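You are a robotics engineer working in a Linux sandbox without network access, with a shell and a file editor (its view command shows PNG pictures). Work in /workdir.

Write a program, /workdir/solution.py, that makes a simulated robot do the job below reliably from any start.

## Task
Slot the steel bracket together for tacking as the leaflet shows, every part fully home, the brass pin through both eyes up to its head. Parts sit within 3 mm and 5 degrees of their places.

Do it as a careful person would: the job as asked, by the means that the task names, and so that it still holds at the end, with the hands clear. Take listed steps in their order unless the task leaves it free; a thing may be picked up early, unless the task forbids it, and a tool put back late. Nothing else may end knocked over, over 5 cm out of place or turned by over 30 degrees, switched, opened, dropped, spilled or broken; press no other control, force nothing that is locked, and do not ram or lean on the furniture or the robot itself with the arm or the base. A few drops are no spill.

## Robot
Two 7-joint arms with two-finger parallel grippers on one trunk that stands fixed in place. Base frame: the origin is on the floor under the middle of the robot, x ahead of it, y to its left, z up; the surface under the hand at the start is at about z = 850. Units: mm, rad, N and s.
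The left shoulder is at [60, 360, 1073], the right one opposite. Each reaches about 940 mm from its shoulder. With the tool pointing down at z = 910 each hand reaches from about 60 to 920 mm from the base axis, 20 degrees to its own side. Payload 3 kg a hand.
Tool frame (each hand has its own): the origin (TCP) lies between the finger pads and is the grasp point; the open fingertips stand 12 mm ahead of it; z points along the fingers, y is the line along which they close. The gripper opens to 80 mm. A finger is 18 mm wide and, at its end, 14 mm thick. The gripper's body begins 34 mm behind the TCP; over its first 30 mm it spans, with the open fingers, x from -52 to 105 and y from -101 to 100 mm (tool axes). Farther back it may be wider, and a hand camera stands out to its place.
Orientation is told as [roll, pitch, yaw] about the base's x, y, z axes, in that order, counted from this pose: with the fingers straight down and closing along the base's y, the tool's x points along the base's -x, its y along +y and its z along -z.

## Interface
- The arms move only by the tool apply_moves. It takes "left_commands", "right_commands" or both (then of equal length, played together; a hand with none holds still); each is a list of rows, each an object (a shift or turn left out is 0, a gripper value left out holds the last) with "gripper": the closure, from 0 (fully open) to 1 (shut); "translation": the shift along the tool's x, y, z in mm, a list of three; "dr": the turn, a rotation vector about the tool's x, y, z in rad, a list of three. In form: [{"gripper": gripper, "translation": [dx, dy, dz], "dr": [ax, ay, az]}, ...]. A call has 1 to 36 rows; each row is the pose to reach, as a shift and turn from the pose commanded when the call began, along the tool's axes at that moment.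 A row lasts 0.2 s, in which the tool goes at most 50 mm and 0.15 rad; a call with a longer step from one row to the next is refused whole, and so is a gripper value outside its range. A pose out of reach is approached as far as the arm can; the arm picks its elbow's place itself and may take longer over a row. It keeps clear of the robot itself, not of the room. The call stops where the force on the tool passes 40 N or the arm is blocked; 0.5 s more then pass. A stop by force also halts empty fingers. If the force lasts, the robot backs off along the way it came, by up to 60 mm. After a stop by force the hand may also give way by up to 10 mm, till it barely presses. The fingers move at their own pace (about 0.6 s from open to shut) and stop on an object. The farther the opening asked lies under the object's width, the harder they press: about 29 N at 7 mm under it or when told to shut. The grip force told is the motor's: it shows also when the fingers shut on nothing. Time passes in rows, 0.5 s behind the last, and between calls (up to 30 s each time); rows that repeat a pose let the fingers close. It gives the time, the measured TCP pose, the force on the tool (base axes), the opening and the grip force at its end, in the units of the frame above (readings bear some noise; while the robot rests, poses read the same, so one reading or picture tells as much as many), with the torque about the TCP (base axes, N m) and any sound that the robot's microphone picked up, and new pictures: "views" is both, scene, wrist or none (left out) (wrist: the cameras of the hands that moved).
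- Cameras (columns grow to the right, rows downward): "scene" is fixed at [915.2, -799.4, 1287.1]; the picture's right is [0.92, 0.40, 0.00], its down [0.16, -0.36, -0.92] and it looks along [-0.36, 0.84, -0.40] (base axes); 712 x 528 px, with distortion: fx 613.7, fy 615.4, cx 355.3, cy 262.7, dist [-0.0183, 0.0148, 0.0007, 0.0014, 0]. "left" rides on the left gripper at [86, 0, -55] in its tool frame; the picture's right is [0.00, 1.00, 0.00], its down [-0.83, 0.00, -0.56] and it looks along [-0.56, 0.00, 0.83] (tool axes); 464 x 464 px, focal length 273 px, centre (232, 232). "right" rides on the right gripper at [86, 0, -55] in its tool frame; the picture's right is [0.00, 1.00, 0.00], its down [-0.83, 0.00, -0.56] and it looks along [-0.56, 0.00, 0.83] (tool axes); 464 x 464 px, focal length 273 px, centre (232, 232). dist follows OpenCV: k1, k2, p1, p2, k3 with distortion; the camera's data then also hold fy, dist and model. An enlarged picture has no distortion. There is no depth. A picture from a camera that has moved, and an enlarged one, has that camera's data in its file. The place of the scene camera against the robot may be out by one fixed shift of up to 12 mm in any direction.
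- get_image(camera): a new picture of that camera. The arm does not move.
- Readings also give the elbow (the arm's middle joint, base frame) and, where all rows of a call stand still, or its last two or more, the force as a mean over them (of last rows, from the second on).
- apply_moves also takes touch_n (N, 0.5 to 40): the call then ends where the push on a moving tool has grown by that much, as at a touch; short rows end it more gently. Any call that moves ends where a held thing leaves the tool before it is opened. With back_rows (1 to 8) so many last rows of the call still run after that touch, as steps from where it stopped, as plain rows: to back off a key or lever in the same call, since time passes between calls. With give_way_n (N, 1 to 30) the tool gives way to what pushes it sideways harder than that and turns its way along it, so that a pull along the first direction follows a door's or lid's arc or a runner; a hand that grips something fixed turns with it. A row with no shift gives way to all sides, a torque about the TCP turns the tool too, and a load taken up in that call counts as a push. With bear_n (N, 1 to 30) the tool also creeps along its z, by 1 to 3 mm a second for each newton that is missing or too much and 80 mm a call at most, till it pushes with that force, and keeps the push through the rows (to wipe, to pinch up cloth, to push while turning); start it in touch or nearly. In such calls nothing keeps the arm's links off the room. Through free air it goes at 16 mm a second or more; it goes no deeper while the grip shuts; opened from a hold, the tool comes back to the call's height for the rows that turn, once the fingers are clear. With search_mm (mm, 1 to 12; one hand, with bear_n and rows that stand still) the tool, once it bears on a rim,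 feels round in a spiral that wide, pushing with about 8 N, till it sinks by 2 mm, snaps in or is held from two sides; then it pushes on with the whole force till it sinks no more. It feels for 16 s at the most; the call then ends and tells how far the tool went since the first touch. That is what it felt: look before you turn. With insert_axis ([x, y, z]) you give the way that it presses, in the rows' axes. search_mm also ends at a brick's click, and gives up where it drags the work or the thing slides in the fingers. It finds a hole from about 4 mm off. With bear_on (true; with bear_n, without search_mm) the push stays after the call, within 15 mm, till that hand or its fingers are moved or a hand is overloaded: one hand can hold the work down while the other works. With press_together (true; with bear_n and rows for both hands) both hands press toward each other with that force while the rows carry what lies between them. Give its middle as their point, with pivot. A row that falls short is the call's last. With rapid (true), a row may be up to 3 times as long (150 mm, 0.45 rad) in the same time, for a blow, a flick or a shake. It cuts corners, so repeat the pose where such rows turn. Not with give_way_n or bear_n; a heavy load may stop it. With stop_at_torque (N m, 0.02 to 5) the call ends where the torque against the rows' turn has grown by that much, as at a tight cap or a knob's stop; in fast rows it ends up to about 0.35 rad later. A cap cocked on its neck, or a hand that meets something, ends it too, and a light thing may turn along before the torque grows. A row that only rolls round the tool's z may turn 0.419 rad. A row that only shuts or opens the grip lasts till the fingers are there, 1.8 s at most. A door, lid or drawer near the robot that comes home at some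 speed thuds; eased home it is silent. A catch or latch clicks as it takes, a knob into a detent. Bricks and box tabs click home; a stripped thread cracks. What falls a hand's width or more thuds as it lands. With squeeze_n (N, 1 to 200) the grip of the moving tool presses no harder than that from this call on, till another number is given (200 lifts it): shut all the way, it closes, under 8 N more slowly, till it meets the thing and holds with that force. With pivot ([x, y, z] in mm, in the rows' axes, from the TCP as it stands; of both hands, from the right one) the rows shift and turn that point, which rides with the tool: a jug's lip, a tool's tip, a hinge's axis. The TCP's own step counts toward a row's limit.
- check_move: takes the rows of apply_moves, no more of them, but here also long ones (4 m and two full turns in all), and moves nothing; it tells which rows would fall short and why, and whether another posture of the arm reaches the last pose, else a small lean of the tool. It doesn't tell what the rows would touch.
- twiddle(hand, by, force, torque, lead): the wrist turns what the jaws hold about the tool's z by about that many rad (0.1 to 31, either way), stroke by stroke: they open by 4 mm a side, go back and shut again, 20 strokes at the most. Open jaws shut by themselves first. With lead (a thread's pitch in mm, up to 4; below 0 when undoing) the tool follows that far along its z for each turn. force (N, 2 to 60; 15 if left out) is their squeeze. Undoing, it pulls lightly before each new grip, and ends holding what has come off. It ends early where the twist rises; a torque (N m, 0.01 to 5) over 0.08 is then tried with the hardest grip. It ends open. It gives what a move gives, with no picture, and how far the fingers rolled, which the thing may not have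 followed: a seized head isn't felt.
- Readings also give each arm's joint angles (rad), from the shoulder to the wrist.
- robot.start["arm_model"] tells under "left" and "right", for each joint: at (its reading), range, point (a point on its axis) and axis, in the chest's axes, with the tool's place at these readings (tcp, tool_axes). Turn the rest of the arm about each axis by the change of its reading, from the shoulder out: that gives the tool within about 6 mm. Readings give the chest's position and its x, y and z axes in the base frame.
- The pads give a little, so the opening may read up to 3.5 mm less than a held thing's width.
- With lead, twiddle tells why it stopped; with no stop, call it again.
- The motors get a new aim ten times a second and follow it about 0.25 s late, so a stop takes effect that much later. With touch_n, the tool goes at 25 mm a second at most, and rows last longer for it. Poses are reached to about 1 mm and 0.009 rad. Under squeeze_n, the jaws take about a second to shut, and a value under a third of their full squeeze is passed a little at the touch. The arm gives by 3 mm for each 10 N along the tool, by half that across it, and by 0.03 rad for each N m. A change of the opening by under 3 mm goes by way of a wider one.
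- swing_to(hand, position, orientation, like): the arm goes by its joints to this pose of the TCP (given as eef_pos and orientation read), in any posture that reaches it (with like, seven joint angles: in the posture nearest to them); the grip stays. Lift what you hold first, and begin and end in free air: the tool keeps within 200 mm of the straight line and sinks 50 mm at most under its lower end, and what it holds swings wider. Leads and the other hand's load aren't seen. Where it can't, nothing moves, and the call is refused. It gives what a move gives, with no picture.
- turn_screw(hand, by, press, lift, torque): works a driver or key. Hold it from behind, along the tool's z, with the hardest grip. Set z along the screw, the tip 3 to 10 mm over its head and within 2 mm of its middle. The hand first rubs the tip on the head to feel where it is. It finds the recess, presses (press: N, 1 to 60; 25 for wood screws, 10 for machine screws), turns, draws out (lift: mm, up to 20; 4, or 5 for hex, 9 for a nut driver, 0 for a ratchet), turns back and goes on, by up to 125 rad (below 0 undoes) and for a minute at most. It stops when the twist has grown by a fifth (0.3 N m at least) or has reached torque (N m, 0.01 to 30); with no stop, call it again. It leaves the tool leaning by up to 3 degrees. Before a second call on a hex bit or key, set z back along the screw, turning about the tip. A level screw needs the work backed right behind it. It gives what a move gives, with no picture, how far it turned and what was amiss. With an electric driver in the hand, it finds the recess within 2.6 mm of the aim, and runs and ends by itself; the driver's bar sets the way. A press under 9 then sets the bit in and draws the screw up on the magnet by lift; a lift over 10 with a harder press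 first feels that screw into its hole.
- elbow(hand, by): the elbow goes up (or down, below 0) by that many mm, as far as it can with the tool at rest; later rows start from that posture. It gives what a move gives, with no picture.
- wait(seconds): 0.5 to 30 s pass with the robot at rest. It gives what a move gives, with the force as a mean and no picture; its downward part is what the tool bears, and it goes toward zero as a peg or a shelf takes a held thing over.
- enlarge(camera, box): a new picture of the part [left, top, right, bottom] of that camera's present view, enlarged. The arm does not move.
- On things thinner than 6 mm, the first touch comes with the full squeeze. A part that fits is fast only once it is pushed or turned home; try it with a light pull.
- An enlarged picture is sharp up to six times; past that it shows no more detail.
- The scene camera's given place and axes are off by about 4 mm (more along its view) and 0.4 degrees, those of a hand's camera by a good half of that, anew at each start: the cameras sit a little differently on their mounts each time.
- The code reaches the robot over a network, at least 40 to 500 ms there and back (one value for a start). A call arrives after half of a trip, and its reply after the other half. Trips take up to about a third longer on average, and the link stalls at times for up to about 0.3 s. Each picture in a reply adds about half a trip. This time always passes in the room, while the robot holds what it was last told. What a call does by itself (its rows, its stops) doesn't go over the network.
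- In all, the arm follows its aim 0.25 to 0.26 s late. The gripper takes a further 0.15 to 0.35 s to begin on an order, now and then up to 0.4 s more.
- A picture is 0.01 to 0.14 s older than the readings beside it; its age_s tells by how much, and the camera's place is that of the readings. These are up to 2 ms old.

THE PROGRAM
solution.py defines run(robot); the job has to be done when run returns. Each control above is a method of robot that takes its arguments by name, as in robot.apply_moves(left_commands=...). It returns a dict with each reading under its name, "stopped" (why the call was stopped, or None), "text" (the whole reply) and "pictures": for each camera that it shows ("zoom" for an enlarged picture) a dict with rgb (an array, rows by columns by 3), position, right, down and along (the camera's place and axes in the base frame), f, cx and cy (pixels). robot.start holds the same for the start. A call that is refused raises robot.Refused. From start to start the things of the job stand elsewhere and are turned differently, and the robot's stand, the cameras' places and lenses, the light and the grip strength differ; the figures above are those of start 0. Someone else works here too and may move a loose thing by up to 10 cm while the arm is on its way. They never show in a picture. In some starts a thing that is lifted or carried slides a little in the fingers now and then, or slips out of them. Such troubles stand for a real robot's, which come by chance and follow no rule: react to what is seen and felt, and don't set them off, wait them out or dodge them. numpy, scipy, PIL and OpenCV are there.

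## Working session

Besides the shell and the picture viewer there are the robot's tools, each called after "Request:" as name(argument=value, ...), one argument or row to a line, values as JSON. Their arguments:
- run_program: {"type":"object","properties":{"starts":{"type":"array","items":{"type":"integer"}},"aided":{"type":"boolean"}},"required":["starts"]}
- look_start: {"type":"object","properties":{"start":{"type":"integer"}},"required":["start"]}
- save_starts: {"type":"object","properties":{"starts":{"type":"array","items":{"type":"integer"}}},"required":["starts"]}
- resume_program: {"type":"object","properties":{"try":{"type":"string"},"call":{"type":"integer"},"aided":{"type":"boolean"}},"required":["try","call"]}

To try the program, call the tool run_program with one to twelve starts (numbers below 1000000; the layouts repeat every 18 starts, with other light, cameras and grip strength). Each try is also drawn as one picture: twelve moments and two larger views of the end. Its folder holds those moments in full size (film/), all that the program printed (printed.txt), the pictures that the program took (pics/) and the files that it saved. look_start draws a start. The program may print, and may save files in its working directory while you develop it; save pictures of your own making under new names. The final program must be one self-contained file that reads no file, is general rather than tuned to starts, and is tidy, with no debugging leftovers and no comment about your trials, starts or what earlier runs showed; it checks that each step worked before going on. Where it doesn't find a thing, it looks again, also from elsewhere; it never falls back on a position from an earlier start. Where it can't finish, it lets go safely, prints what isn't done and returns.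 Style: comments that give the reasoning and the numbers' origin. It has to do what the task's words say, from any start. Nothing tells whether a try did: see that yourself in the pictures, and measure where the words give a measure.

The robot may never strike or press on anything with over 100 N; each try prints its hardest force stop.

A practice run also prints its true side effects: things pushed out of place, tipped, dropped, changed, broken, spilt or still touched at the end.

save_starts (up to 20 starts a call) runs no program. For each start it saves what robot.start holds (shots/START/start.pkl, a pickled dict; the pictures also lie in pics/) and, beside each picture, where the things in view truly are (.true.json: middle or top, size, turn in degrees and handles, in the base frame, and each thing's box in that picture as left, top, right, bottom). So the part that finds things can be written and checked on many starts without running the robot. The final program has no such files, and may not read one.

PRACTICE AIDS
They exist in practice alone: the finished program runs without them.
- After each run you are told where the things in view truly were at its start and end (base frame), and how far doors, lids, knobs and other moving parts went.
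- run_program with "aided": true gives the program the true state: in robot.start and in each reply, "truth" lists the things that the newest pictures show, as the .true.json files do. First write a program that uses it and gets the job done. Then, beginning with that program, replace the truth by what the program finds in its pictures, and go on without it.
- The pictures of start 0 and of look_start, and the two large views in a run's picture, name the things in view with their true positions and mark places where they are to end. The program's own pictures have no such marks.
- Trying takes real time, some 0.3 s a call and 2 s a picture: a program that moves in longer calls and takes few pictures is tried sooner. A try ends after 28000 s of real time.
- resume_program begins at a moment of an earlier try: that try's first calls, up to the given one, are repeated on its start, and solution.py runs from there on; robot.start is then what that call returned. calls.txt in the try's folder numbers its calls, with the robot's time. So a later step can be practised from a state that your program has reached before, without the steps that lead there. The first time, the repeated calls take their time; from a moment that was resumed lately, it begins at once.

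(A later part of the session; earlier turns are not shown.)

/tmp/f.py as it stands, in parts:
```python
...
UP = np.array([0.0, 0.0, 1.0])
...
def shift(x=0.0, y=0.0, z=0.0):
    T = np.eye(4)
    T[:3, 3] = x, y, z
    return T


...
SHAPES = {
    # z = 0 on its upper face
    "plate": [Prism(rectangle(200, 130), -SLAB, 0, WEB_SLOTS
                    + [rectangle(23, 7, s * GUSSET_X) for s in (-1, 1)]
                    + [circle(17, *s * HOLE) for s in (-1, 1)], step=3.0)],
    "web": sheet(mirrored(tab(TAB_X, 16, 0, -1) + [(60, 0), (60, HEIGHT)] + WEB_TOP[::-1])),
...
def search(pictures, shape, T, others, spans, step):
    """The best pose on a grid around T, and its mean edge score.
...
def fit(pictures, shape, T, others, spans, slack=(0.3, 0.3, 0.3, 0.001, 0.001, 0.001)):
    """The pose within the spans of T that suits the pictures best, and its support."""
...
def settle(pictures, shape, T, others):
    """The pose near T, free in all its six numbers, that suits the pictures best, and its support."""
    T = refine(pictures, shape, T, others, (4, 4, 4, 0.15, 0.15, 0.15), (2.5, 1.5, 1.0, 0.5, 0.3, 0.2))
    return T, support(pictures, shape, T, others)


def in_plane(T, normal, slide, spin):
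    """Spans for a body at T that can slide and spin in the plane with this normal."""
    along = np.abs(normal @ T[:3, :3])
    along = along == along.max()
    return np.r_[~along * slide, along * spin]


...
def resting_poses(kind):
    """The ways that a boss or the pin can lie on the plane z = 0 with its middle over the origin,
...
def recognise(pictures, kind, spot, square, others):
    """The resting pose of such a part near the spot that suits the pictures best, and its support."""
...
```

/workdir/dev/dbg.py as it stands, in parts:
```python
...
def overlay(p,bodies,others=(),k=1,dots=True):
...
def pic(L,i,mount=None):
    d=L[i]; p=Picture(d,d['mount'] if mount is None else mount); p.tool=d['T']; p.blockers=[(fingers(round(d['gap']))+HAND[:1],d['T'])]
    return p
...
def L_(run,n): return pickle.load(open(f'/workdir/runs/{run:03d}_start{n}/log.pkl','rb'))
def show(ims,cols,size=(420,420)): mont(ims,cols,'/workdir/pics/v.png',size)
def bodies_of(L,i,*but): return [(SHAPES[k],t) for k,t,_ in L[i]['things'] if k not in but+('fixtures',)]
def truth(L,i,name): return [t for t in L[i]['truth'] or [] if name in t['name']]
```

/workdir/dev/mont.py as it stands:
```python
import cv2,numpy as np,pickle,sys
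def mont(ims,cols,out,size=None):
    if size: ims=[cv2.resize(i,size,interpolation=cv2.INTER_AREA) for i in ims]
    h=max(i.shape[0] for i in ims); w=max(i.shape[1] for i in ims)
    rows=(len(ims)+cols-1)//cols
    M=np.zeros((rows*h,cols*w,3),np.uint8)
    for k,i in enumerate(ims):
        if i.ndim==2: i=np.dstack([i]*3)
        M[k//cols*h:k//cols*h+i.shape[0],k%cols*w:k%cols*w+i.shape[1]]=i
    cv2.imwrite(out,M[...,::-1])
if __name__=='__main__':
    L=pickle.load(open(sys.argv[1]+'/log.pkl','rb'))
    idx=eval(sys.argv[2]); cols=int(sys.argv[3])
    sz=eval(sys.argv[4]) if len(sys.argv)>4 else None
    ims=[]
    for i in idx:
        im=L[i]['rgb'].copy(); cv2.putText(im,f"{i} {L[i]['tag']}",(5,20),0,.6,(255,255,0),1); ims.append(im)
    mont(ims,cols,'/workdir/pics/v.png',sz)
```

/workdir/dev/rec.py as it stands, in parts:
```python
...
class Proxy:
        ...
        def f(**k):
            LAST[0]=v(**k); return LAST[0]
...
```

View /workdir/runs/026_start135/film.png

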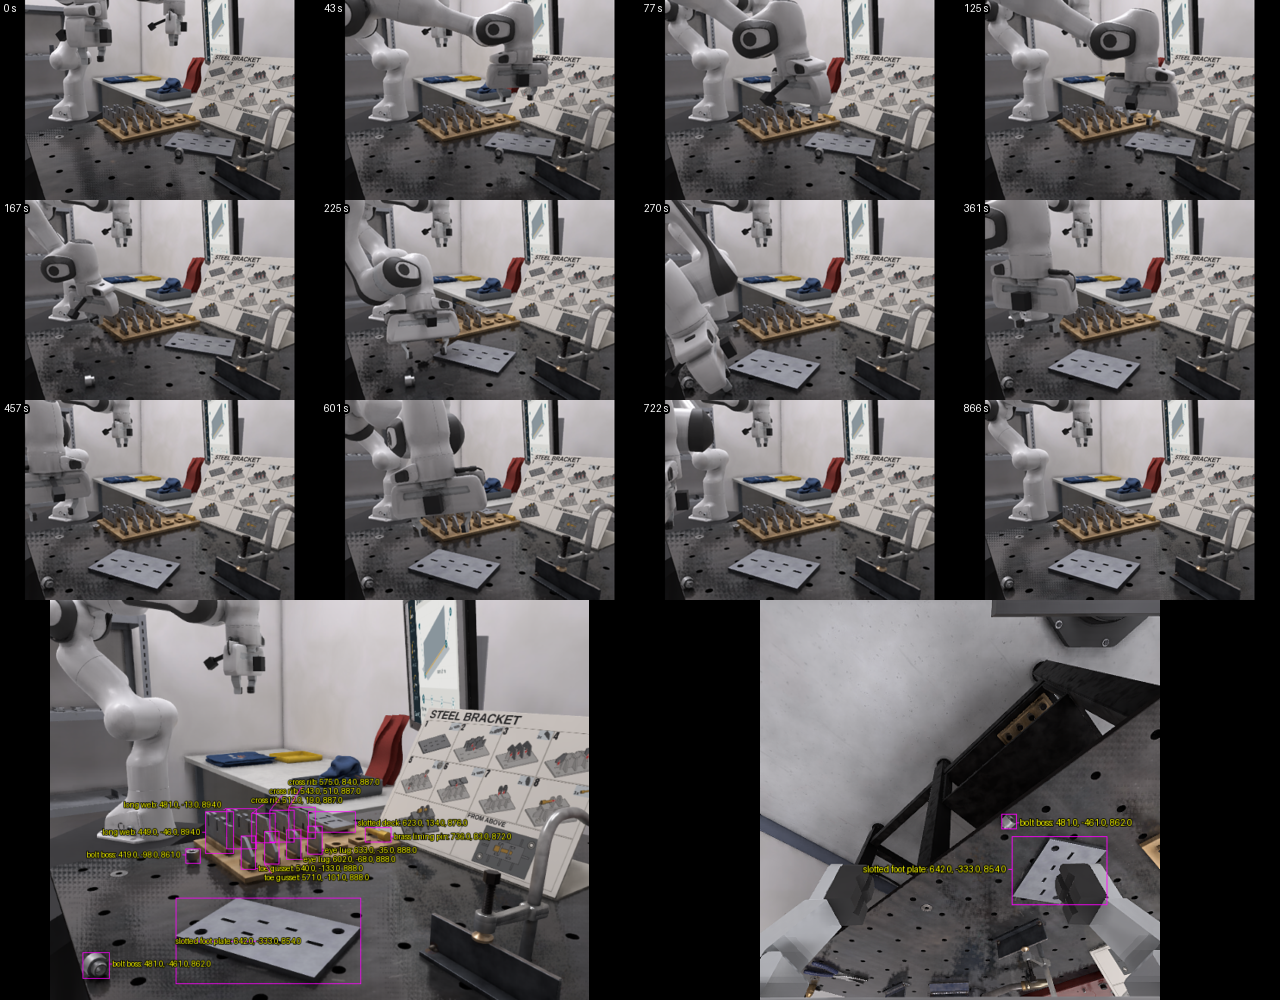

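```bash
cd /workdir/dev; cat p3_vision.py; cat > h5.py <<'E'
from dbg import *
L=L_(26,135)
ims=[L[i]['rgb'] for i in (25,33,34,45,46,61,62)]
for i in (24,25,26,33): print(i,truth(L,i,'boss'))
show(ims,4,(330,330))
E
python3 h5.py | cut -c1-700
```

```text
# ---------------------------------------------------------------------------
# Vision: the edges of a solid are drawn into the pictures, and its pose is
# moved until they lie on the pictures' edges. A "body" is a shape and its pose.
# ---------------------------------------------------------------------------
FOUND = 0.38    # support: a true pose has 0.5 to 0.9 of its edges confirmed, a false one under 0.3
FAINT = 0.27    # enough for the rack and the leaflet: they are large, and many of their edges are weak
SURE = 0.52     # more than the plate gets with only two of its sides in place


def edge_field(image):
    """Each pixel's edge as a vector at twice its angle (so that the sign of the
    contrast drops out), of length near 1 on the crest of any clear edge."""
    xx = yy = xy = 0
    # Steel against wood differs more in hue than in brightness.
    for channel in (image.mean(2), 1.5 * (image[..., 0] - image[..., 2])):
        gx, gy = (cv2.Sobel(channel, cv2.CV_32F, *d, scale=1 / 8) for d in ((1, 0), (0, 1)))
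        xx, yy, xy = xx + gx * gx, yy + gy * gy, xy + gx * gy
    energy = xx + yy + 1e-6
    noise = max(0.35 ** 2, float(np.percentile(energy, 40)))
    crest = energy / cv2.dilate(energy, np.ones((3, 3), np.uint8))
    return np.dstack([xx - yy, 2 * xy]) * (crest / (energy + 25 * noise))[..., None]


def doubled(normals):
    return np.c_[normals[:, 0] ** 2 - normals[:, 1] ** 2, 2 * normals[:, 0] * normals[:, 1]]


class View:
    """What a camera at this pose can show; blockers are the hand's own fingers."""

    def __init__(self, given, f, size, mount, blockers=()):
        self.given, self.mount = given, mount   # the pose as told, and its correction
        self.f, self.size, self.centre = f, np.array(size), np.array(size) / 2
        self.blockers = list(blockers)

    @property
    def pose(self):
        return self.given @ self.mount

    def project(self, points, pose=None):
        p = apply(inv(self.pose if pose is None else pose), points)
        return self.centre + self.f * p[..., :2] / np.maximum(p[..., 2:], 1.0)

    def shows(self, points, others=(), border=4):
        """Which points are inside the picture and not behind one of the other bodies."""
        uv, eye = self.project(points), self.pose[:3, 3]
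        seen = ((uv > border) & (uv < self.size - border)).all(1)
        for shape, T in list(others) + self.blockers:
            for prism in shape:
                k = np.flatnonzero(seen)
                seen[k] = ~prism.hides(T, eye, points[k])
        return seen


class Picture(View):
    def __init__(self, data, mount):
        u, _, vt = np.linalg.svd(np.column_stack([data["right"], data["down"], data["along"]]))
        given = shift(*data["position"])
        given[:3, :3] = u @ vt
        self.rgb = np.asarray(data["rgb"])
        super().__init__(given, float(data["f"]), self.rgb.shape[1::-1], mount)
        self.centre = np.array([data["cx"], data["cy"]], float)
        # The square root evens out the contrast of dark and light areas.
        self.image = cv2.GaussianBlur(16 * np.sqrt(self.rgb.astype(np.float32) + 4), (0, 0), 0.7)

    def field(self):
        return edge_field(self.image)

    def sample(self, uv, image=None):
        uv = uv.astype(np.float32) - 0.5     # pixel centres lie at half numbers
        return cv2.remap(self.image if image is None else image, uv[..., 0], uv[..., 1],
                         cv2.INTER_LINEAR, borderMode=cv2.BORDER_REPLICATE)


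class Edges:
    """The edges of a shape that one picture should show, as points with normals."""

    def __init__(self, picture, shape, T, others):
        self.picture = picture
        rows = np.vstack([prism.edges for prism in shape])
        to_eye = apply(inv(T), picture.pose[:3, 3]) - rows[:, :3]
        front1 = (rows[:, 6:9] * to_eye).sum(1) > 0
        front2 = (rows[:, 9:12] * to_eye).sum(1) > 0
        keep = (front1 != front2) | (front1 & (rows[:, 12] > 0))
        # An edge seen end on has no direction in the picture.
        keep &= np.abs((rows[:, 3:6] * to_eye).sum(1)) < 0.97 * norm(to_eye, axis=1)
        rows = rows[keep]
        lifted = apply(T, rows[:, :3] + 0.15 * (rows[:, 6:9] + rows[:, 9:12]))
        rows = rows[picture.shows(lifted, [(shape, T)] + list(others))]
        self.points = rows[:, :3]
        self.uv = picture.project(apply(T, self.points))
        along = picture.project(apply(T, self.points + 0.2 * rows[:, 3:6])) - self.uv
        length = norm(along, axis=1)[:, None] + 1e-9
        self.normal = along[:, ::-1] / length * [-1, 1]
        self.stride = along / length * np.clip(length * 2, 0.6, 3)
        self.scale = picture.f / apply(inv(picture.pose) @ T, self.points)[:, 2]    # px a mm

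    def offsets(self, T, pose=None):
        """How far (px) the edges move along their normals if the shape is at T."""
        return ((self.picture.project(apply(T, self.points), pose) - self.uv) * self.normal).sum(1)

    def weights(self, T, spans):
        """How much each point tells of a shift along the axes that have a span, from 0 to 1."""
        return norm([self.offsets(T @ shift(*axis)) / self.scale
                     for axis, span in zip(np.eye(3), spans) if span], axis=0)

    def match(self, spread):
        """The picture's edge within about `spread` mm of each point: its offset (px) and merit."""
        sigma = np.maximum(spread * self.scale, 1.2)[:, None]
        reach = int(np.clip(2.5 * np.median(sigma) + 3, 7, 60))
        steps = np.arange(-2 * reach - 1, 2 * reach + 2) / 2
        line = self.uv[:, None] + steps[:, None] * self.normal[:, None]
        colour = np.mean([self.picture.sample(line + k * self.stride[:, None])
                          for k in (-2, -1, 0, 1, 2)], 0)
        change, steps = colour[:, 2:] - colour[:, :-2], steps[1:-1]
        g = np.hypot(change.mean(2), 1.5 * (change[..., 0] - change[..., 2]))
        noise = max(0.35, float(np.percentile(g, 30)))
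        peak = np.zeros(g.shape, bool)
        peak[:, 1:-1] = (g[:, 1:-1] >= g[:, :-2]) & (g[:, 1:-1] > g[:, 2:])
        merit = peak * g ** 2 / (g ** 2 + (5 * noise) ** 2) * np.exp(-0.5 * (steps / sigma) ** 2)
        # A ripple on the flank of a stronger edge does not count.
        merit *= (g / (cv2.dilate(g, np.ones((1, 7), np.uint8)) + 1e-6)) ** 2
        rows, k = np.arange(len(g)), np.clip(merit.argmax(1), 1, g.shape[1] - 2)
        before, at, after = g[rows, k - 1], g[rows, k], g[rows, k + 1]
        fine = 0.25 * (before - after) / np.minimum(before - 2 * at + after, -1e-6)
        return steps[k] + np.clip(fine, -0.5, 0.5), merit[rows, k]


def edges_in(pictures, shape, T, others):
    found = [Edges(p, shape, T, others) for p in pictures]
    return [e for e in found if len(e.points) >= 4]


def search(pictures, shape, T, others, spans, step):
    """The best pose on a grid around T, and its mean edge score.

    spans: how far each of its six numbers may be out; step: the grid's width in mm.
    """
    radius = max(norm(prism.edges[:, :3], axis=1).max() for prism in shape)
    steps = [step] * 3 + [1.5 * step / radius] * 3
    axes = [np.arange(-round(s / d), round(s / d) + 1) * d for s, d in zip(spans, steps)]
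    twists = np.stack(np.meshgrid(*axes), -1).reshape(-1, 6)
    poses = np.tile(np.eye(4), (len(twists), 1, 1))
    poses[:, :3, :3] = Rotation.from_rotvec(twists[:, 3:]).as_matrix()
    poses[:, :3, 3] = twists[:, :3]
    poses = T @ poses
    total, count = np.zeros(len(poses)), 1
    for e in edges_in(pictures, shape, T, others):
        picture, thin = e.picture, 1 + len(e.points) * len(poses) // 2_000_000
        sigma = max(0.7, 0.5 * step * np.median(e.scale))
        field = cv2.GaussianBlur(picture.field, (0, 0), sigma) * np.hypot(1, 1.4 * sigma)
        seen = (inv(picture.pose) @ poses).astype(np.float32)
        p = e.points[::thin].astype(np.float32) @ seen[:, :3, :3].transpose(0, 2, 1) + seen[:, None, :3, 3]
        uv = picture.centre.astype(np.float32) + picture.f * p[..., :2] / np.maximum(p[..., 2:], 1)
        u, v = (np.clip(uv[..., k], 0, picture.size[k] - 1).astype(np.int32) for k in (0, 1))
        weights = e.weights(T, spans)
        total += thin * np.einsum("pnk,nk->p", field[v, u], (doubled(e.normal) * weights[:, None])[::thin])
        count += weights.sum()
    best = np.argmax(total - 1e-6 * norm(twists / steps, axis=1))
    return poses[best], total[best] / count


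def refine(pictures, shape, T, others, freedom, spreads=(1.0, 0.5, 0.3, 0.2)):
    """Draws the pose T onto the edges. freedom: how far each of its six numbers may be out."""
    start, freedom = T, np.maximum(freedom, 1e-5)
    for spread in spreads:
        sets = edges_in(pictures, shape, T, others)
        if not sets:
            break
        target, merit = np.concatenate([e.match(spread) for e in sets], axis=1)
        sigma = np.concatenate([np.maximum(spread * e.scale, 1.0) for e in sets]) * 0.6
        nudges = np.array([0.1, 0.1, 0.1, 0.002, 0.002, 0.002])
        J = np.column_stack([np.concatenate([e.offsets(T @ from_twist(d)) for e in sets])
                             for d in np.diag(nudges)]) / nudges
        so_far, step = to_twist(inv(start) @ T), np.zeros(6)
        for _ in range(6):
            weight = merit / sigma ** 2 / (1 + ((target - J @ step) / sigma) ** 2) ** 2
            step = np.linalg.solve(J.T @ (J * weight[:, None]) + np.diag(freedom ** -2.0),
                                   J.T @ (weight * target) - so_far / freedom ** 2)
        T = T @ from_twist(step)
    return T


def support(pictures, shape, T, others, spans=(1, 1, 1)):
    """The share of the shape's edges in view that the pictures confirm."""
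    confirmed, expected = 0, 10     # a handful of chance edges is no find
    for e in edges_in(pictures, shape, T, others):
        weights = e.weights(T, spans)
        confirmed, expected = confirmed + e.match(0.3)[1] @ weights, expected + weights.sum()
    return confirmed / expected


def exposure(views, shape, T, others):
    """The share of the shape's edge points that the views should show, about 0.4 at best; 600 count as all."""
    return sum(len(e.points) for e in edges_in(views, shape, T, others)) / min(600, sum(len(p.edges) for p in shape))


def fit(pictures, shape, T, others, spans, slack=(0.3, 0.3, 0.3, 0.001, 0.001, 0.001)):
    """The pose within the spans of T that suits the pictures best, and its support."""
    spans = np.array(spans, float)
    step = max(0.8, spans[:3].max() / 8)
    T = search(pictures, shape, T, others, spans, step)[0]
    if step > 1.3:
        T = search(pictures, shape, T, others, spans / 4, step / 2)[0]
    T = refine(pictures, shape, T, others, np.maximum(spans / 2, slack))
    return T, support(pictures, shape, T, others)


def settle(pictures, shape, T, others):
    """The pose near T, free in all its six numbers, that suits the pictures best, and its support."""
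    T = refine(pictures, shape, T, others, (4, 4, 4, 0.15, 0.15, 0.15), (2.5, 1.5, 1.0, 0.5, 0.3, 0.2))
    return T, support(pictures, shape, T, others)


def in_plane(T, normal, slide, spin):
    """Spans for a body at T that can slide and spin in the plane with this normal."""
    along = np.abs(normal @ T[:3, :3])
    along = along == along.max()
    return np.r_[~along * slide, along * spin]


def solve_mount(pictures, T, others):
    """The camera's true seat on the hand, from pictures of the plate (near T) from all sides."""
    shape, found = SHAPES["plate"], []
    for picture in pictures:
        own, quality = fit([picture], shape, T, others, (13, 13, 10, 0, 0, 0.03), (5, 5, 5, 0.02, 0.02, 0.02))
        note("  own", to_twist(inv(T) @ own), quality)
        if quality > SURE:
            edges = Edges(picture, shape, own, others)
            found.append((edges, *edges.match(0.2)))
    if len(found) < 2:
        return None
    # Unknowns: the plate's x, y and yaw, and the mount, which the task puts at 2 to 3 mm
    # and a quarter of a degree out.
    expected = np.array([20, 20, 0.1, 2, 2, 2, 0.004, 0.004, 0.004])

    def plate(v):
        return T @ flat(v[0], v[1], 0, v[2])

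    def residuals(v):
        return np.concatenate([v / expected] + [
            (e.offsets(plate(v), e.picture.given @ from_twist(v[3:])) - at) * np.sqrt(merit)
            for e, at, merit in found])
    v = least_squares(residuals, np.zeros(9), loss="soft_l1", f_scale=0.4, x_scale=expected).x
    return from_twist(v[3:]), plate(v)


24 [{'name': 'bolt boss', 'centre': [565.0, -429.0, 862.0], 'size': [24.0, 24.0, 22.0], 'yaw': -59.0, 'tilt': 90, 'foot_top_z': [847.0, 876.0]}, {'name': 'bolt boss', 'centre': [419.0, -98.0, 861.0], 'size': [24.0, 24.0, 22.0], 'yaw': 131.0, 'tilt': 0, 'foot_top_z': [850.0, 871.0]}]
25 [{'name': 'bolt boss', 'centre': [565.0, -429.0, 862.0], 'size': [24.0, 24.0, 22.0], 'yaw': -59.0, 'tilt': 90, 'foot_top_z': [847.0, 876.0]}, {'name': 'bolt boss', 'centre': [419.0, -98.0, 861.0], 'size': [24.0, 24.0, 22.0], 'yaw': 131.0, 'tilt': 0, 'foot_top_z': [850.0, 871.0]}]
26 [{'name': 'bolt boss', 'centre': [481.0, -461.0, 862.0], 'size': [24.0, 24.0, 22.0], 'yaw': -123.0, 'tilt': 90, 'foot_top_z': [847.0, 877.0]}, {'name': 'bolt boss', 'centre': [419.0, -98.0, 861.0], 'size': [24.0, 24.0, 22.0], 'yaw': 131.0, 'tilt': 0, 'foot_top_z': [850.0, 871.0]}]
33 [{'name': 'bolt boss', 'centre': [481.0, -461.0, 862.0], 'size': [24.0, 24.0, 22.0], 'yaw': -123.0, 'tilt': 90, 'foot_top_z': [847.0, 877.0]}, {'name': 'bolt boss', 'centre': [419.0, -98.0, 861.0], 'size': [24.0, 24.0, 22.0], 'yaw': 131.0, 'tilt': 0, 'foot_top_z': [850.0, 871.0]}]
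```

View /workdir/pics/v.png

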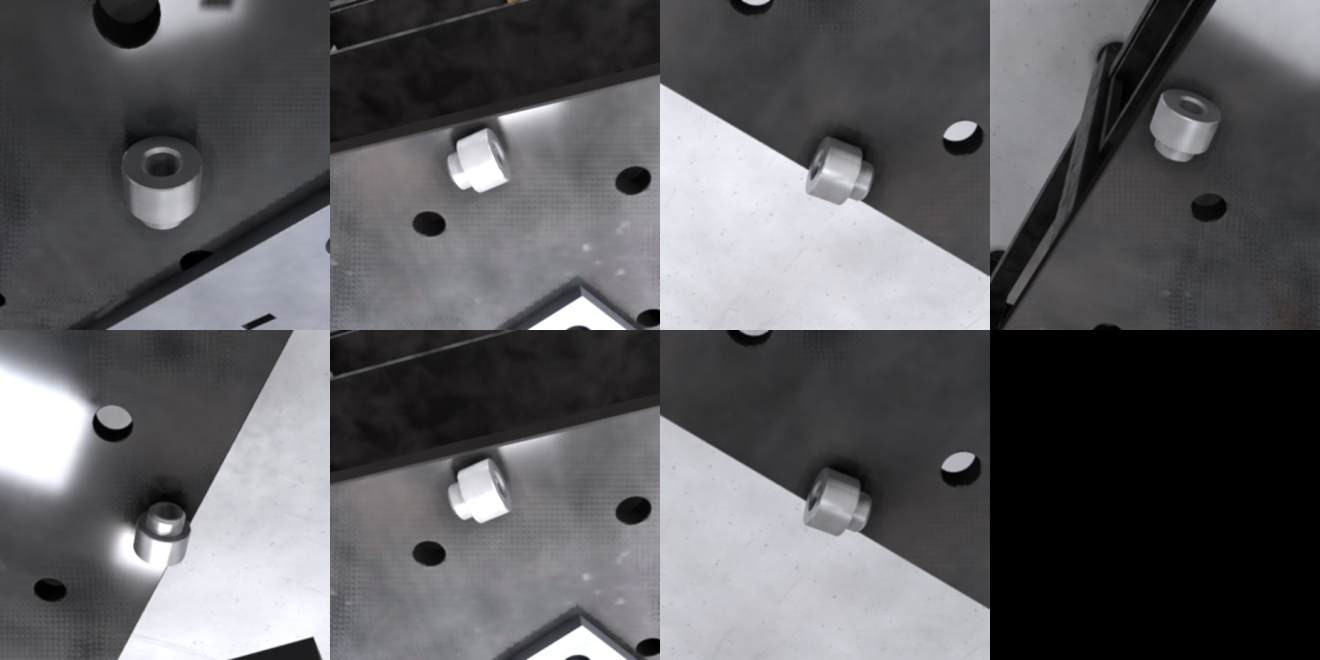

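```bash
cd /workdir/dev; cat > h5.py <<'E'
from dbg import *
L=L_(26,135)
P=[pic(L,i) for i in (33,34)]; B=bodies_of(L,34,'boss'); shape=SHAPES['boss']
spot=np.array([480,-456,857.5])
T,q=recognise(P,'boss',spot,0,B); print(T[:3,3],T[:3,2],q)
ims=[overlay(p,[(shape,T)],B,1) for p in P]
found=[]
for pose,spin in resting_poses('boss'):
    T=shift(*spot[:2],850)@pose; T,s=search(P,shape,T,B,in_plane(T,UP,11,spin),11/8)
    T2,q=fit(P,shape,T,B,(2,2,2,0,0,0),(1,1,1,.08,.08,.08)); T3,q3=settle(P,shape,T2,B)
    print(T[:3,3],T[:3,2],'%.2f %.2f'%(s,q),T3[:3,3],T3[:3,2],'%.2f'%q3); found.append((q3,T3))
T=max(found,key=lambda f:f[0])[1]
ims+=[overlay(p,[(shape,T)],B,1) for p in P]
show(ims,4,(400,400))
E
python3 h5.py | cut -c1-200
```

```text
[ 482.021 -463.757  861.574] [-0.721  0.692 -0.02 ] 0.31297506944729037
[ 481.375 -458.75   857.5  ] [0. 0. 1.] 0.37 0.22 [ 482.408 -460.004  854.797] [-0.077  0.048  0.996] 0.25
[ 481.375 -461.5    863.5  ] [ 0. -0. -1.] 0.45 0.28 [ 480.717 -460.787  864.503] [ 0.124 -0.088 -0.988] 0.32
[ 479.75 -458.75  862.  ] [1. 0. 0.] 0.22 0.21 [ 479.557 -459.587  863.804] [ 0.995 -0.089  0.054] 0.22
[ 481.874 -461.177  862.   ] [0.924 0.383 0.   ] 0.23 0.20 [ 480.14  -461.945  862.421] [ 0.885  0.434 -0.169] 0.24
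[ 475.934 -465.899  862.   ] [0.707 0.707 0.   ] 0.43 0.25 [ 475.635 -465.329  861.446] [ 0.704  0.709 -0.029] 0.24
[ 478.762 -466.176  862.   ] [0.383 0.924 0.   ] 0.41 0.27 [ 478.546 -467.766  860.809] [ 0.389  0.921 -0.011] 0.26
[ 480.   -467.25  862.  ] [0. 1. 0.] 0.30 0.20 [ 480.782 -466.992  861.119] [-0.055  0.998  0.034] 0.22
[ 480.712 -464.905  862.   ] [-0.383  0.924  0.   ] 0.19 0.22 [ 480.897 -465.792  860.374] [-0.355  0.934  0.031] 0.23
[ 482.121 -463.955  862.   ] [-0.707  0.707  0.   ] 0.50 0.31 [ 483.609 -462.763  862.118] [-0.833  0.553 -0.009] 0.54
[ 484.26  -460.741  862.   ] [-0.924  0.383  0.   ] 0.50 0.30 [ 483.592 -462.736  862.14 ] [-0.839  0.545 -0.003] 0.53
[ 485.75 -458.75  862.  ] [-1.  0.  0.] 0.18 0.20 [ 485.51  -460.515  860.747] [-0.998 -0.064  0.015] 0.23
[ 482.336 -460.986  862.   ] [-0.924 -0.383  0.   ] 0.27 0.23 [ 482.338 -460.55   862.561] [-0.93  -0.368 -0.021] 0.25
[ 483.094 -458.74   862.   ] [-0.707 -0.707  0.   ] 0.35 0.24 [ 483.201 -458.868  862.221] [-0.687 -0.727 -0.004] 0.25
[ 483.689 -454.281  862.   ] [-0.383 -0.924  0.   ] 0.41 0.23 [ 483.548 -455.008  861.03 ] [-0.361 -0.932  0.043] 0.25
[ 481.375 -461.25   862.   ] [-0. -1.  0.] 0.25 0.23 [ 481.849 -461.496  861.451] [-0.019 -1.    -0.001] 0.24
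[ 477.672 -461.159  862.   ] [ 0.383 -0.924  0.   ] 0.28 0.27 [ 478.601 -460.62   863.116] [ 0.358 -0.933 -0.02 ] 0.26
[ 478.851 -458.74   862.   ] [ 0.707 -0.707  0.   ] 0.27 0.25 [ 479.235 -459.011  861.976] [ 0.624 -0.78   0.051] 0.28
[ 478.19  -459.715  862.   ] [ 0.924 -0.383  0.   ] 0.25 0.26 [ 477.404 -459.267  861.988] [ 0.898 -0.432 -0.077] 0.27
```

View /workdir/pics/v.png

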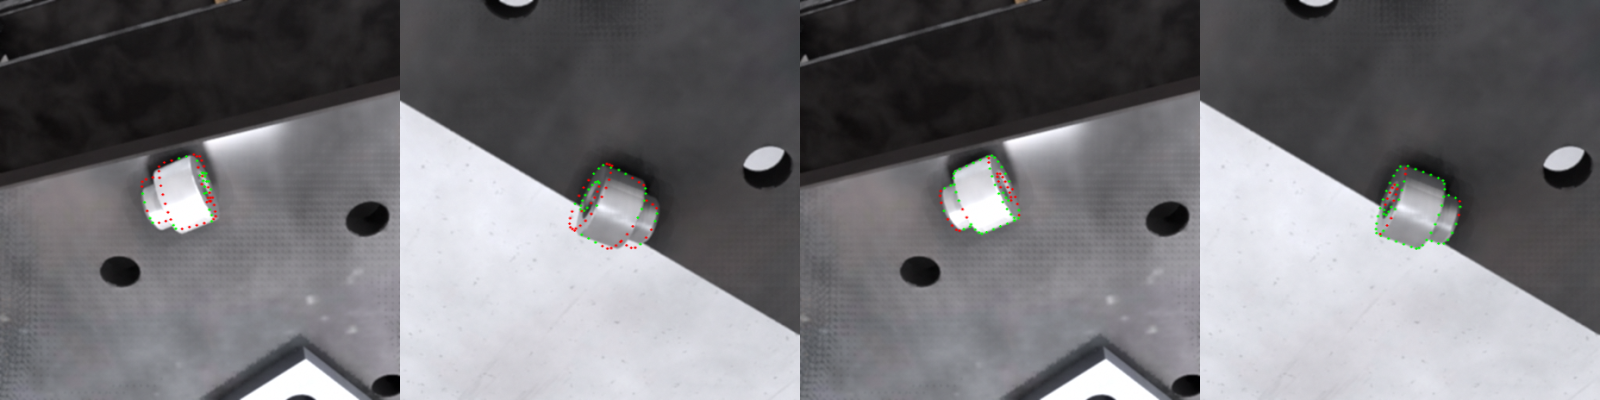

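```bash
cd /workdir/runs; for s in 127 129 132; do echo == $s; grep -B5 -A1 "did not get there" 026_start$s/notes.txt | cut -c1-210; done
```

```text
== 127
[29] gripped web 5.80 [-0.016 -0.6 0.2 -0.003 -0.001 -0.001] [1.1 1.3 0.2]
[30]    TRUE in tool frame [-1.3 -0.5 -0.8] tilt 0
[31]    TRUE in tool frame [-1.3 -0.5 -0.8] tilt 0
[31] load web [0.2 0.072 0.6 0.000 -0.000 0.002] 0.76
[31] sight plate [-0.1 -0.028 0.1 -0.000 0.000 0.001] 0.91 exposure 0.60
[31] SETBACK the right arm did not get there (stopped in row 14 (right hand): the force on the tool changed by as much as was asked; the commanded pose now lies on the row's line, as far along as the tool got)
[32]    TRUE in tool frame [-0.9 0.7 17.2] tilt 1
== 129
[83] PLAN gusset right 2.18 0.00
[84] sight gusset [-0.1 -1.1 -0.003 -0.004 -0.000 -0.000] 0.76 exposure 0.40
[84] gripped gusset 5.50 [0.9 -1.2 -1.7 -0.001 0.001 0.001] [0.080 -0.3 0.3]
[86] load gusset [-0.6 -0.094 -0.031 -0.002 0.000 -0.001] 0.44
[86] sight plate [0.3 0.3 0.5 -0.000 -0.000 -0.001] 0.77 exposure 0.50
[86] SETBACK the right arm did not get there (stopped in row 8 (right hand): the force on the tool changed by as much as was asked; the commanded pose now lies on the row's line, as far along as the tool got)
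[87]    TRUE in tool frame [1.5 -1.0 0.5] tilt 0
--
[92] PLAN gusset right 2.21 0.00
[93] sight gusset [0.3 0.2 -0.003 -0.002 0.000 0.002] 0.78 exposure 0.41
[93] gripped gusset 5.50 [1.3 -0.3 -0.3 0.003 0.004 -0.005] [-0.070 -0.030 -0.050]
[95] load gusset [-1.0 -0.1 -0.044 -0.002 -0.000 -0.001] 0.44
[95] sight plate [0.4 0.3 0.7 -0.000 -0.000 -0.001] 0.75 exposure 0.50
[95] SETBACK the right arm did not get there (stopped in row 8 (right hand): the force on the tool changed by as much as was asked; the commanded pose now lies on the row's line, as far along as the tool got)
[96]    TRUE in tool frame [1.8 -0.2 -0.030] tilt 0
--
[101] PLAN gusset right 2.22 0.00
[102] sight gusset [0.056 -0.3 -0.003 -0.001 0.000 0.003] 0.80 exposure 0.40
[102] gripped gusset 5.30 [0.3 -0.6 -0.6 0.003 -0.004 0.003] [0.1 -0.2 0.030]
[104] load gusset [-0.7 -0.068 0.027 -0.001 -0.000 -0.001] 0.45
[104] sight plate [0.4 -0.036 0.8 -0.000 -0.000 0.000] 0.76 exposure 0.51
[104] SETBACK the right arm did not get there (stopped in row 8 (right hand): the force on the tool changed by as much as was asked; the commanded pose now lies on the row's line, as far along as the tool got)
[105]    TRUE in tool frame [2.5 -0.9 -0.5] tilt 1
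== 132
[104] gripped gusset 5.50 [0.4 -1.7 0.2 -0.003 0.000 0.005] [-1.4 -1.0 0.5]
[105]    TRUE in tool frame [0.020 1.0 24.4] tilt 8
[106]    TRUE in tool frame [0.020 1.0 24.4] tilt 8
[106] load gusset [3.9 -0.5 0.9 0.002 0.000 0.000] 0.47
[106] sight plate [0.4 -0.014 0.5 -0.000 0.000 0.001] 0.80 exposure 0.52
[106] SETBACK the right arm did not get there (stopped in row 10 (right hand): the force on the tool changed by as much as was asked; the commanded pose now lies on the row's line, as far along as the tool got)
[107]    TRUE in tool frame [-3.0 -1.0 24.8] tilt 5
```

```bash
cd /workdir/runs; for s in 126 128 129; do echo == $s; grep "INJECT\|SETBACK\|examined\|or fallen\|TRUTH\|STAND\|PUSH\|pushed\|stray\|survey:\|handed\|set down\|touched" 026_start$s/notes.txt | grep -v "unwound\|boss\|not where" | cut -c1-140 | head -48; done
```

```text
== 126
[38] examined web 3 [433.9 16.0 869.9] [-0.001 -0.005 1.0] 0.75
[38]    TRUTH True err [-1.1 -1.1 0.9] h44 t0 mine t0
[39] INJECT web rack -3.4
[46] examined web 3 [464.4 43.8 882.6] [0.001 -0.002 1.0] 0.74
[46]    TRUTH True err [-0.6 -1.2 0.6] h57 t0 mine t0
[75] examined rib 3 [531.3 109.6 862.0] [-0.002 0.003 1.0] 0.72
[75]    TRUTH True err [-0.7 -1.3 0.012] h37 t0 mine t0
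[83] INJECT rib rack 2.3
[90] examined rib 3 [537.2 115.5 872.4] [0.030 0.080 1.0] 0.30
[90]   or fallen [530.1 109.3 877.8] [0.7 0.7 0.006] 0.72
[90]    TRUTH True err [-1.0 -0.3 -0.070] h28 t90 mine t90
[90] STAND UP rib [('right', 14, 50), ('left', 11, 6.0)]
[93] handed over 5.90 [0.080 0.4 -0.2]
[100] examined rib 3 [473.2 57.5 874.0] [0.2 0.5 0.8] 0.25
[100]   or fallen [467.5 26.0 878.1] [1.0 -0.1 -0.000] 0.65
[100]    TRUTH True err [-1.6 1.0 0.091] h28 t90 mine t90
[100] STAND UP rib [('right', 13, 50), ('left', 14, 6.0)]
[103] handed over 6.00 [0.2 0.9 -0.040]
[104] set down rib [-0.1 1.1 -0.6 -0.009 -0.004 -0.001]
[113] INJECT gusset carry 0.81
[120] examined gusset 3 [544.6 -237.2 867.4] [-0.042 0.028 1.0] 0.28
[120]   or fallen [563.3 -174.5 855.3] [-0.4 -0.8 0.3] 0.82
[120]    TRUTH True err [-1.6 0.6 0.2] h11 t70 mine t71
[120] STAND UP gusset [('right', 19, 40), ('left', 20, 6.0)]
[123] handed over 6.10 [0.3 0.1 0.080]
[124] set down gusset [-0.5 -0.2 0.4 -0.001 0.011 -0.001]
[133] examined gusset 3 [556.8 146.6 865.6] [-0.015 0.012 1.0] 0.31
[133]   or fallen [570.2 192.9 877.2] [0.6 -0.6 0.5] 0.28
[133]    TRUTH False err [-24.6 24.3 5.8] h32 t90 mine t0
[136] stray [536.0 80.0] 3 gusset [518.6 75.5 877.9] [-0.7 0.7 0.3] 0.31
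[139] stray [586.0 130.0] 3 gusset [576.2 116.3 903.7] [-0.4 -0.4 -0.9] 0.30
[142] stray [526.0 148.0] 3 gusset [538.9 145.8 883.3] [0.7 -0.7 0.051] 0.27
[145] stray [442.0 146.0] 3 gusset [422.1 141.9 865.2] [-0.6 -0.7 0.3] 0.39
[148] stray [404.0 110.0] 3 gusset [373.8 93.9 856.1] [0.2 0.000 1.0] 0.40
[151] stray [502.0 214.0] 3 gusset [511.3 236.8 870.0] [0.7 0.7 -0.016] 0.33
[154] stray [634.0 280.0] 3 gusset [607.0 307.0 864.3] [0.7 0.7 0.023] 0.30
[154] survey: a gusset is not to be seen
    self.find_stray(pictures, kind)
  File "solution.py", line 1667, in find_stray
== 128
[46] INJECT rib rack 5.3
[53] examined rib 3 [572.3 67.1 868.5] [-0.006 0.002 1.0] 0.43
[53]   or fallen [574.1 64.0 875.0] [-0.000 -0.004 1.0] 0.68
[53]    TRUTH True err [-0.9 -1.1 0.019] h50 t0 mine t0
[115] INJECT lug rack 5.4
[122] examined lug 3 [682.3 0.1 858.5] [0.041 -0.035 1.0] 0.22
[122]   or fallen [704.5 14.6 873.7] [0.7 0.7 0.004] 0.66
[122]    TRUTH True err [-0.6 -0.5 -0.3] h24 t90 mine t90
[122] STAND UP lug [('left', 6, 40), ('right', 0, 6.0)]
[125] handed over 5.60 [0.1 0.010 0.2]
[126] set down lug [2.5 -0.5 -0.009 -0.000 -0.001 0.005]
[136] set down pin [0.2 0.3 0.1 -0.003 0.001 -0.002]
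[138] INJECT pin rack -3.8
[145] examined pin 3 [632.2 115.1 887.3] [-0.1 0.073 1.0] 0.31
[145]   or fallen [626.5 117.0 882.6] [-0.008 0.1 1.0] 0.29
[145]    TRUTH False err [-25.3 -66.4 11.1] h21 t85 mine t6
[148] stray [702.0 278.0] 3 pin [680.4 261.8 861.7] [0.053 0.092 1.0] 0.24
[151] stray [570.0 186.0] 3 pin [562.8 148.9 864.3] [0.1 0.1 1.0] 0.30
[154] stray [772.0 204.0] 3 pin [758.3 200.5 861.2] [0.056 -0.2 1.0] 0.24
[157] stray [428.0 0.000] 3 pin [442.6 9.3 857.4] [0.091 -0.1 1.0] 0.31
[160] stray [838.0 0.000] 3 pin [808.3 -6.3 861.5] [0.086 0.044 1.0] 0.21
[163] stray [490.0 -82.0] 3 pin [479.4 -124.1 863.0] [0.066 0.061 1.0] 0.21
[166] stray [770.0 -68.0] 3 pin [797.1 -68.9 861.3] [-0.088 -0.082 1.0] 0.18
[169] stray [484.0 100.0] 3 pin [514.9 98.9 858.7] [-0.076 -0.075 1.0] 0.27
[172] stray [702.0 -140.0] 3 pin [692.2 -132.4 860.3] [-0.072 -0.046 1.0] 0.20
[175] stray [840.0 136.0] 3 pin [817.7 143.1 860.2] [0.050 -0.1 1.0] 0.27
[175] survey: a pin is not to be seen
[182] stray [704.0 274.0] 3 pin [699.1 231.4 861.0] [-0.041 0.080 1.0] 0.35
[185] stray [770.0 206.0] 3 pin [769.7 189.0 858.9] [-0.041 0.077 1.0] 0.25
[188] stray [570.0 182.0] 3 pin [608.8 193.7 864.5] [-0.090 -0.097 1.0] 0.31
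[191] stray [496.0 -72.0] 3 pin [522.7 -70.8 859.6] [-0.089 0.088 1.0] 0.30
[194] stray [838.0 -2.0] 3 pin [808.3 -3.7 859.9] [0.072 0.030 1.0] 0.20
[197] stray [426.0 -4.0] 3 pin [440.2 11.3 857.8] [0.082 -0.091 1.0] 0.31
[200] stray [768.0 -70.0] 3 pin [795.2 -68.8 862.3] [-0.065 -0.066 1.0] 0.18
[203] stray [702.0 -142.0] 3 pin [696.9 -132.4 860.2] [0.041 0.075 1.0] 0.19
[206] stray [564.0 -142.0] 3 pin [561.9 -108.4 862.8] [0.080 -0.082 1.0] 0.26
[209] stray [770.0 344.0] 3 pin [778.0 360.3 857.4] [-0.084 0.077 1.0] 0.24
[209] survey: a pin is not to be seen
[216] stray [706.0 284.0] 3 pin [681.0 261.9 861.7] [0.041 0.079 1.0] 0.29
[219] stray [780.0 204.0] 3 pin [799.5 180.8 860.8] [-0.083 0.095 1.0] 0.37
[222] stray [570.0 188.0] 3 pin [590.6 175.6 857.2] [-0.042 -0.039 1.0] 0.41
[225] stray [496.0 -68.0] 3 pin [518.4 -66.0 859.3] [-0.097 0.081 1.0] 0.25
[228] stray [426.0 -2.0] 3 pin [443.0 9.2 857.1] [0.1 -0.1 1.0] 0.30
[231] stray [770.0 -66.0] 3 pin [778.6 -84.2 860.6] [0.054 0.054 1.0] 0.19
[234] stray [840.0 2.0] 3 pin [827.4 30.1 860.0] [0.096 -0.084 1.0] 0.21
[237] stray [840.0 138.0] 3 pin [802.6 127.7 863.3] [0.1 -0.052 1.0] 0.30
    self.find_stray(pictures, kind)
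  File "solution.py", line 1667, in find_stray
== 129
[30] INJECT rib rack 4.7
[37] examined rib 3 [518.3 13.9 871.7] [-0.067 -0.050 1.0] 0.35
[37]   or fallen [512.8 8.3 877.3] [0.7 0.7 0.1] 0.65
[37]    TRUTH True err [-0.9 -1.0 0.6] h30 t83 mine t82
[51] STAND UP rib [('right', 14, 50), ('left', 11, 6.0)]
[59] handed over 5.90 [0.000 -0.2 0.4]
[60] set down rib [2.1 0.7 -0.059 0.002 0.001 0.001]
[76] INJECT gusset rack 5.0
[83] examined gusset 3 [515.5 -168.3 882.6] [-0.007 0.004 1.0] 0.71
[83]    TRUTH True err [0.1 1.1 -0.2] h51 t0 mine t0
[86] SETBACK the right arm did not get there (stopped in row 8 (right hand): the force on the tool changed by as much as was asked; the comm
[87] set down gusset [0.7 -0.9 -0.3 -0.002 -0.001 0.003]
[95] SETBACK the right arm did not get there (stopped in row 8 (right hand): the force on the tool changed by as much as was asked; the comm
[96] set down gusset [1.1 0.8 -0.4 -0.001 -0.002 -0.006]
[104] SETBACK the right arm did not get there (stopped in row 8 (right hand): the force on the tool changed by as much as was asked; the com
[105] set down gusset [0.6 1.1 -0.073 0.000 -0.003 0.002]
[132] INJECT deck carry 0.54
[139] examined deck 3 [591.9 -162.0 845.7] [-0.032 0.069 1.0] 0.19
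[139]   or fallen [615.5 -160.3 856.6] [0.1 -0.1 1.0] 0.67
[139]    TRUTH True err [-0.9 0.2 0.5] h10 t13 mine t12
[139] PUSH deck right [82.4 49.2 0.000] 0.00
[139] pushed 1.01 [0.1 -0.060 -0.070]
[142] examined deck 3 [683.4 -111.6 851.8] [-0.030 -0.005 1.0] 0.20
[142]   or fallen [656.4 -137.3 872.7] [0.6 -0.6 0.5] 0.34
[142]    TRUTH False err [75.6 46.4 0.000] h4 t0 mine t0
[149] stray [624.0 -158.0] 3 deck [622.9 -157.4 850.1] [-0.000 0.000 1.0] 0.84
[149] PUSH deck right [82.4 49.2 0.000] 0.00
[149] pushed 0.98 [-0.3 -0.7 -0.020]
[152] examined deck 3 [693.5 -105.0 849.7] [-0.027 0.026 1.0] 0.57
[152]   or fallen [692.9 -103.8 850.0] [0.022 -0.024 1.0] 0.63
[152]    TRUTH True err [-1.1 0.1 -0.033] h4 t0 mine t2
[152] PUSH deck right [39.5 23.6 0.000] 0.00
[152] pushed 1.00 [-0.4 -0.2 0.4]
[155] examined deck 3 [725.0 -79.1 851.2] [-0.017 0.019 1.0] 0.63
[155]   or fallen [725.0 -79.1 851.2] [-0.017 0.019 1.0] 0.63
[155]    TRUTH True err [-1.1 -0.040 1.2] h4 t0 mine t1
[155] PUSH deck right [-22.4 -40.2 0.000] 0.30
[155] pushed 1.00 [0.8 0.6 1.0]
[158] examined deck 3 [700.9 -112.1 850.2] [0.038 -0.032 1.0] 0.62
[158]   or fallen [700.8 -112.2 851.0] [-0.018 0.015 1.0] 0.64
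[158]    TRUTH True err [-0.9 -0.2 0.2] h4 t0 mine t3
```

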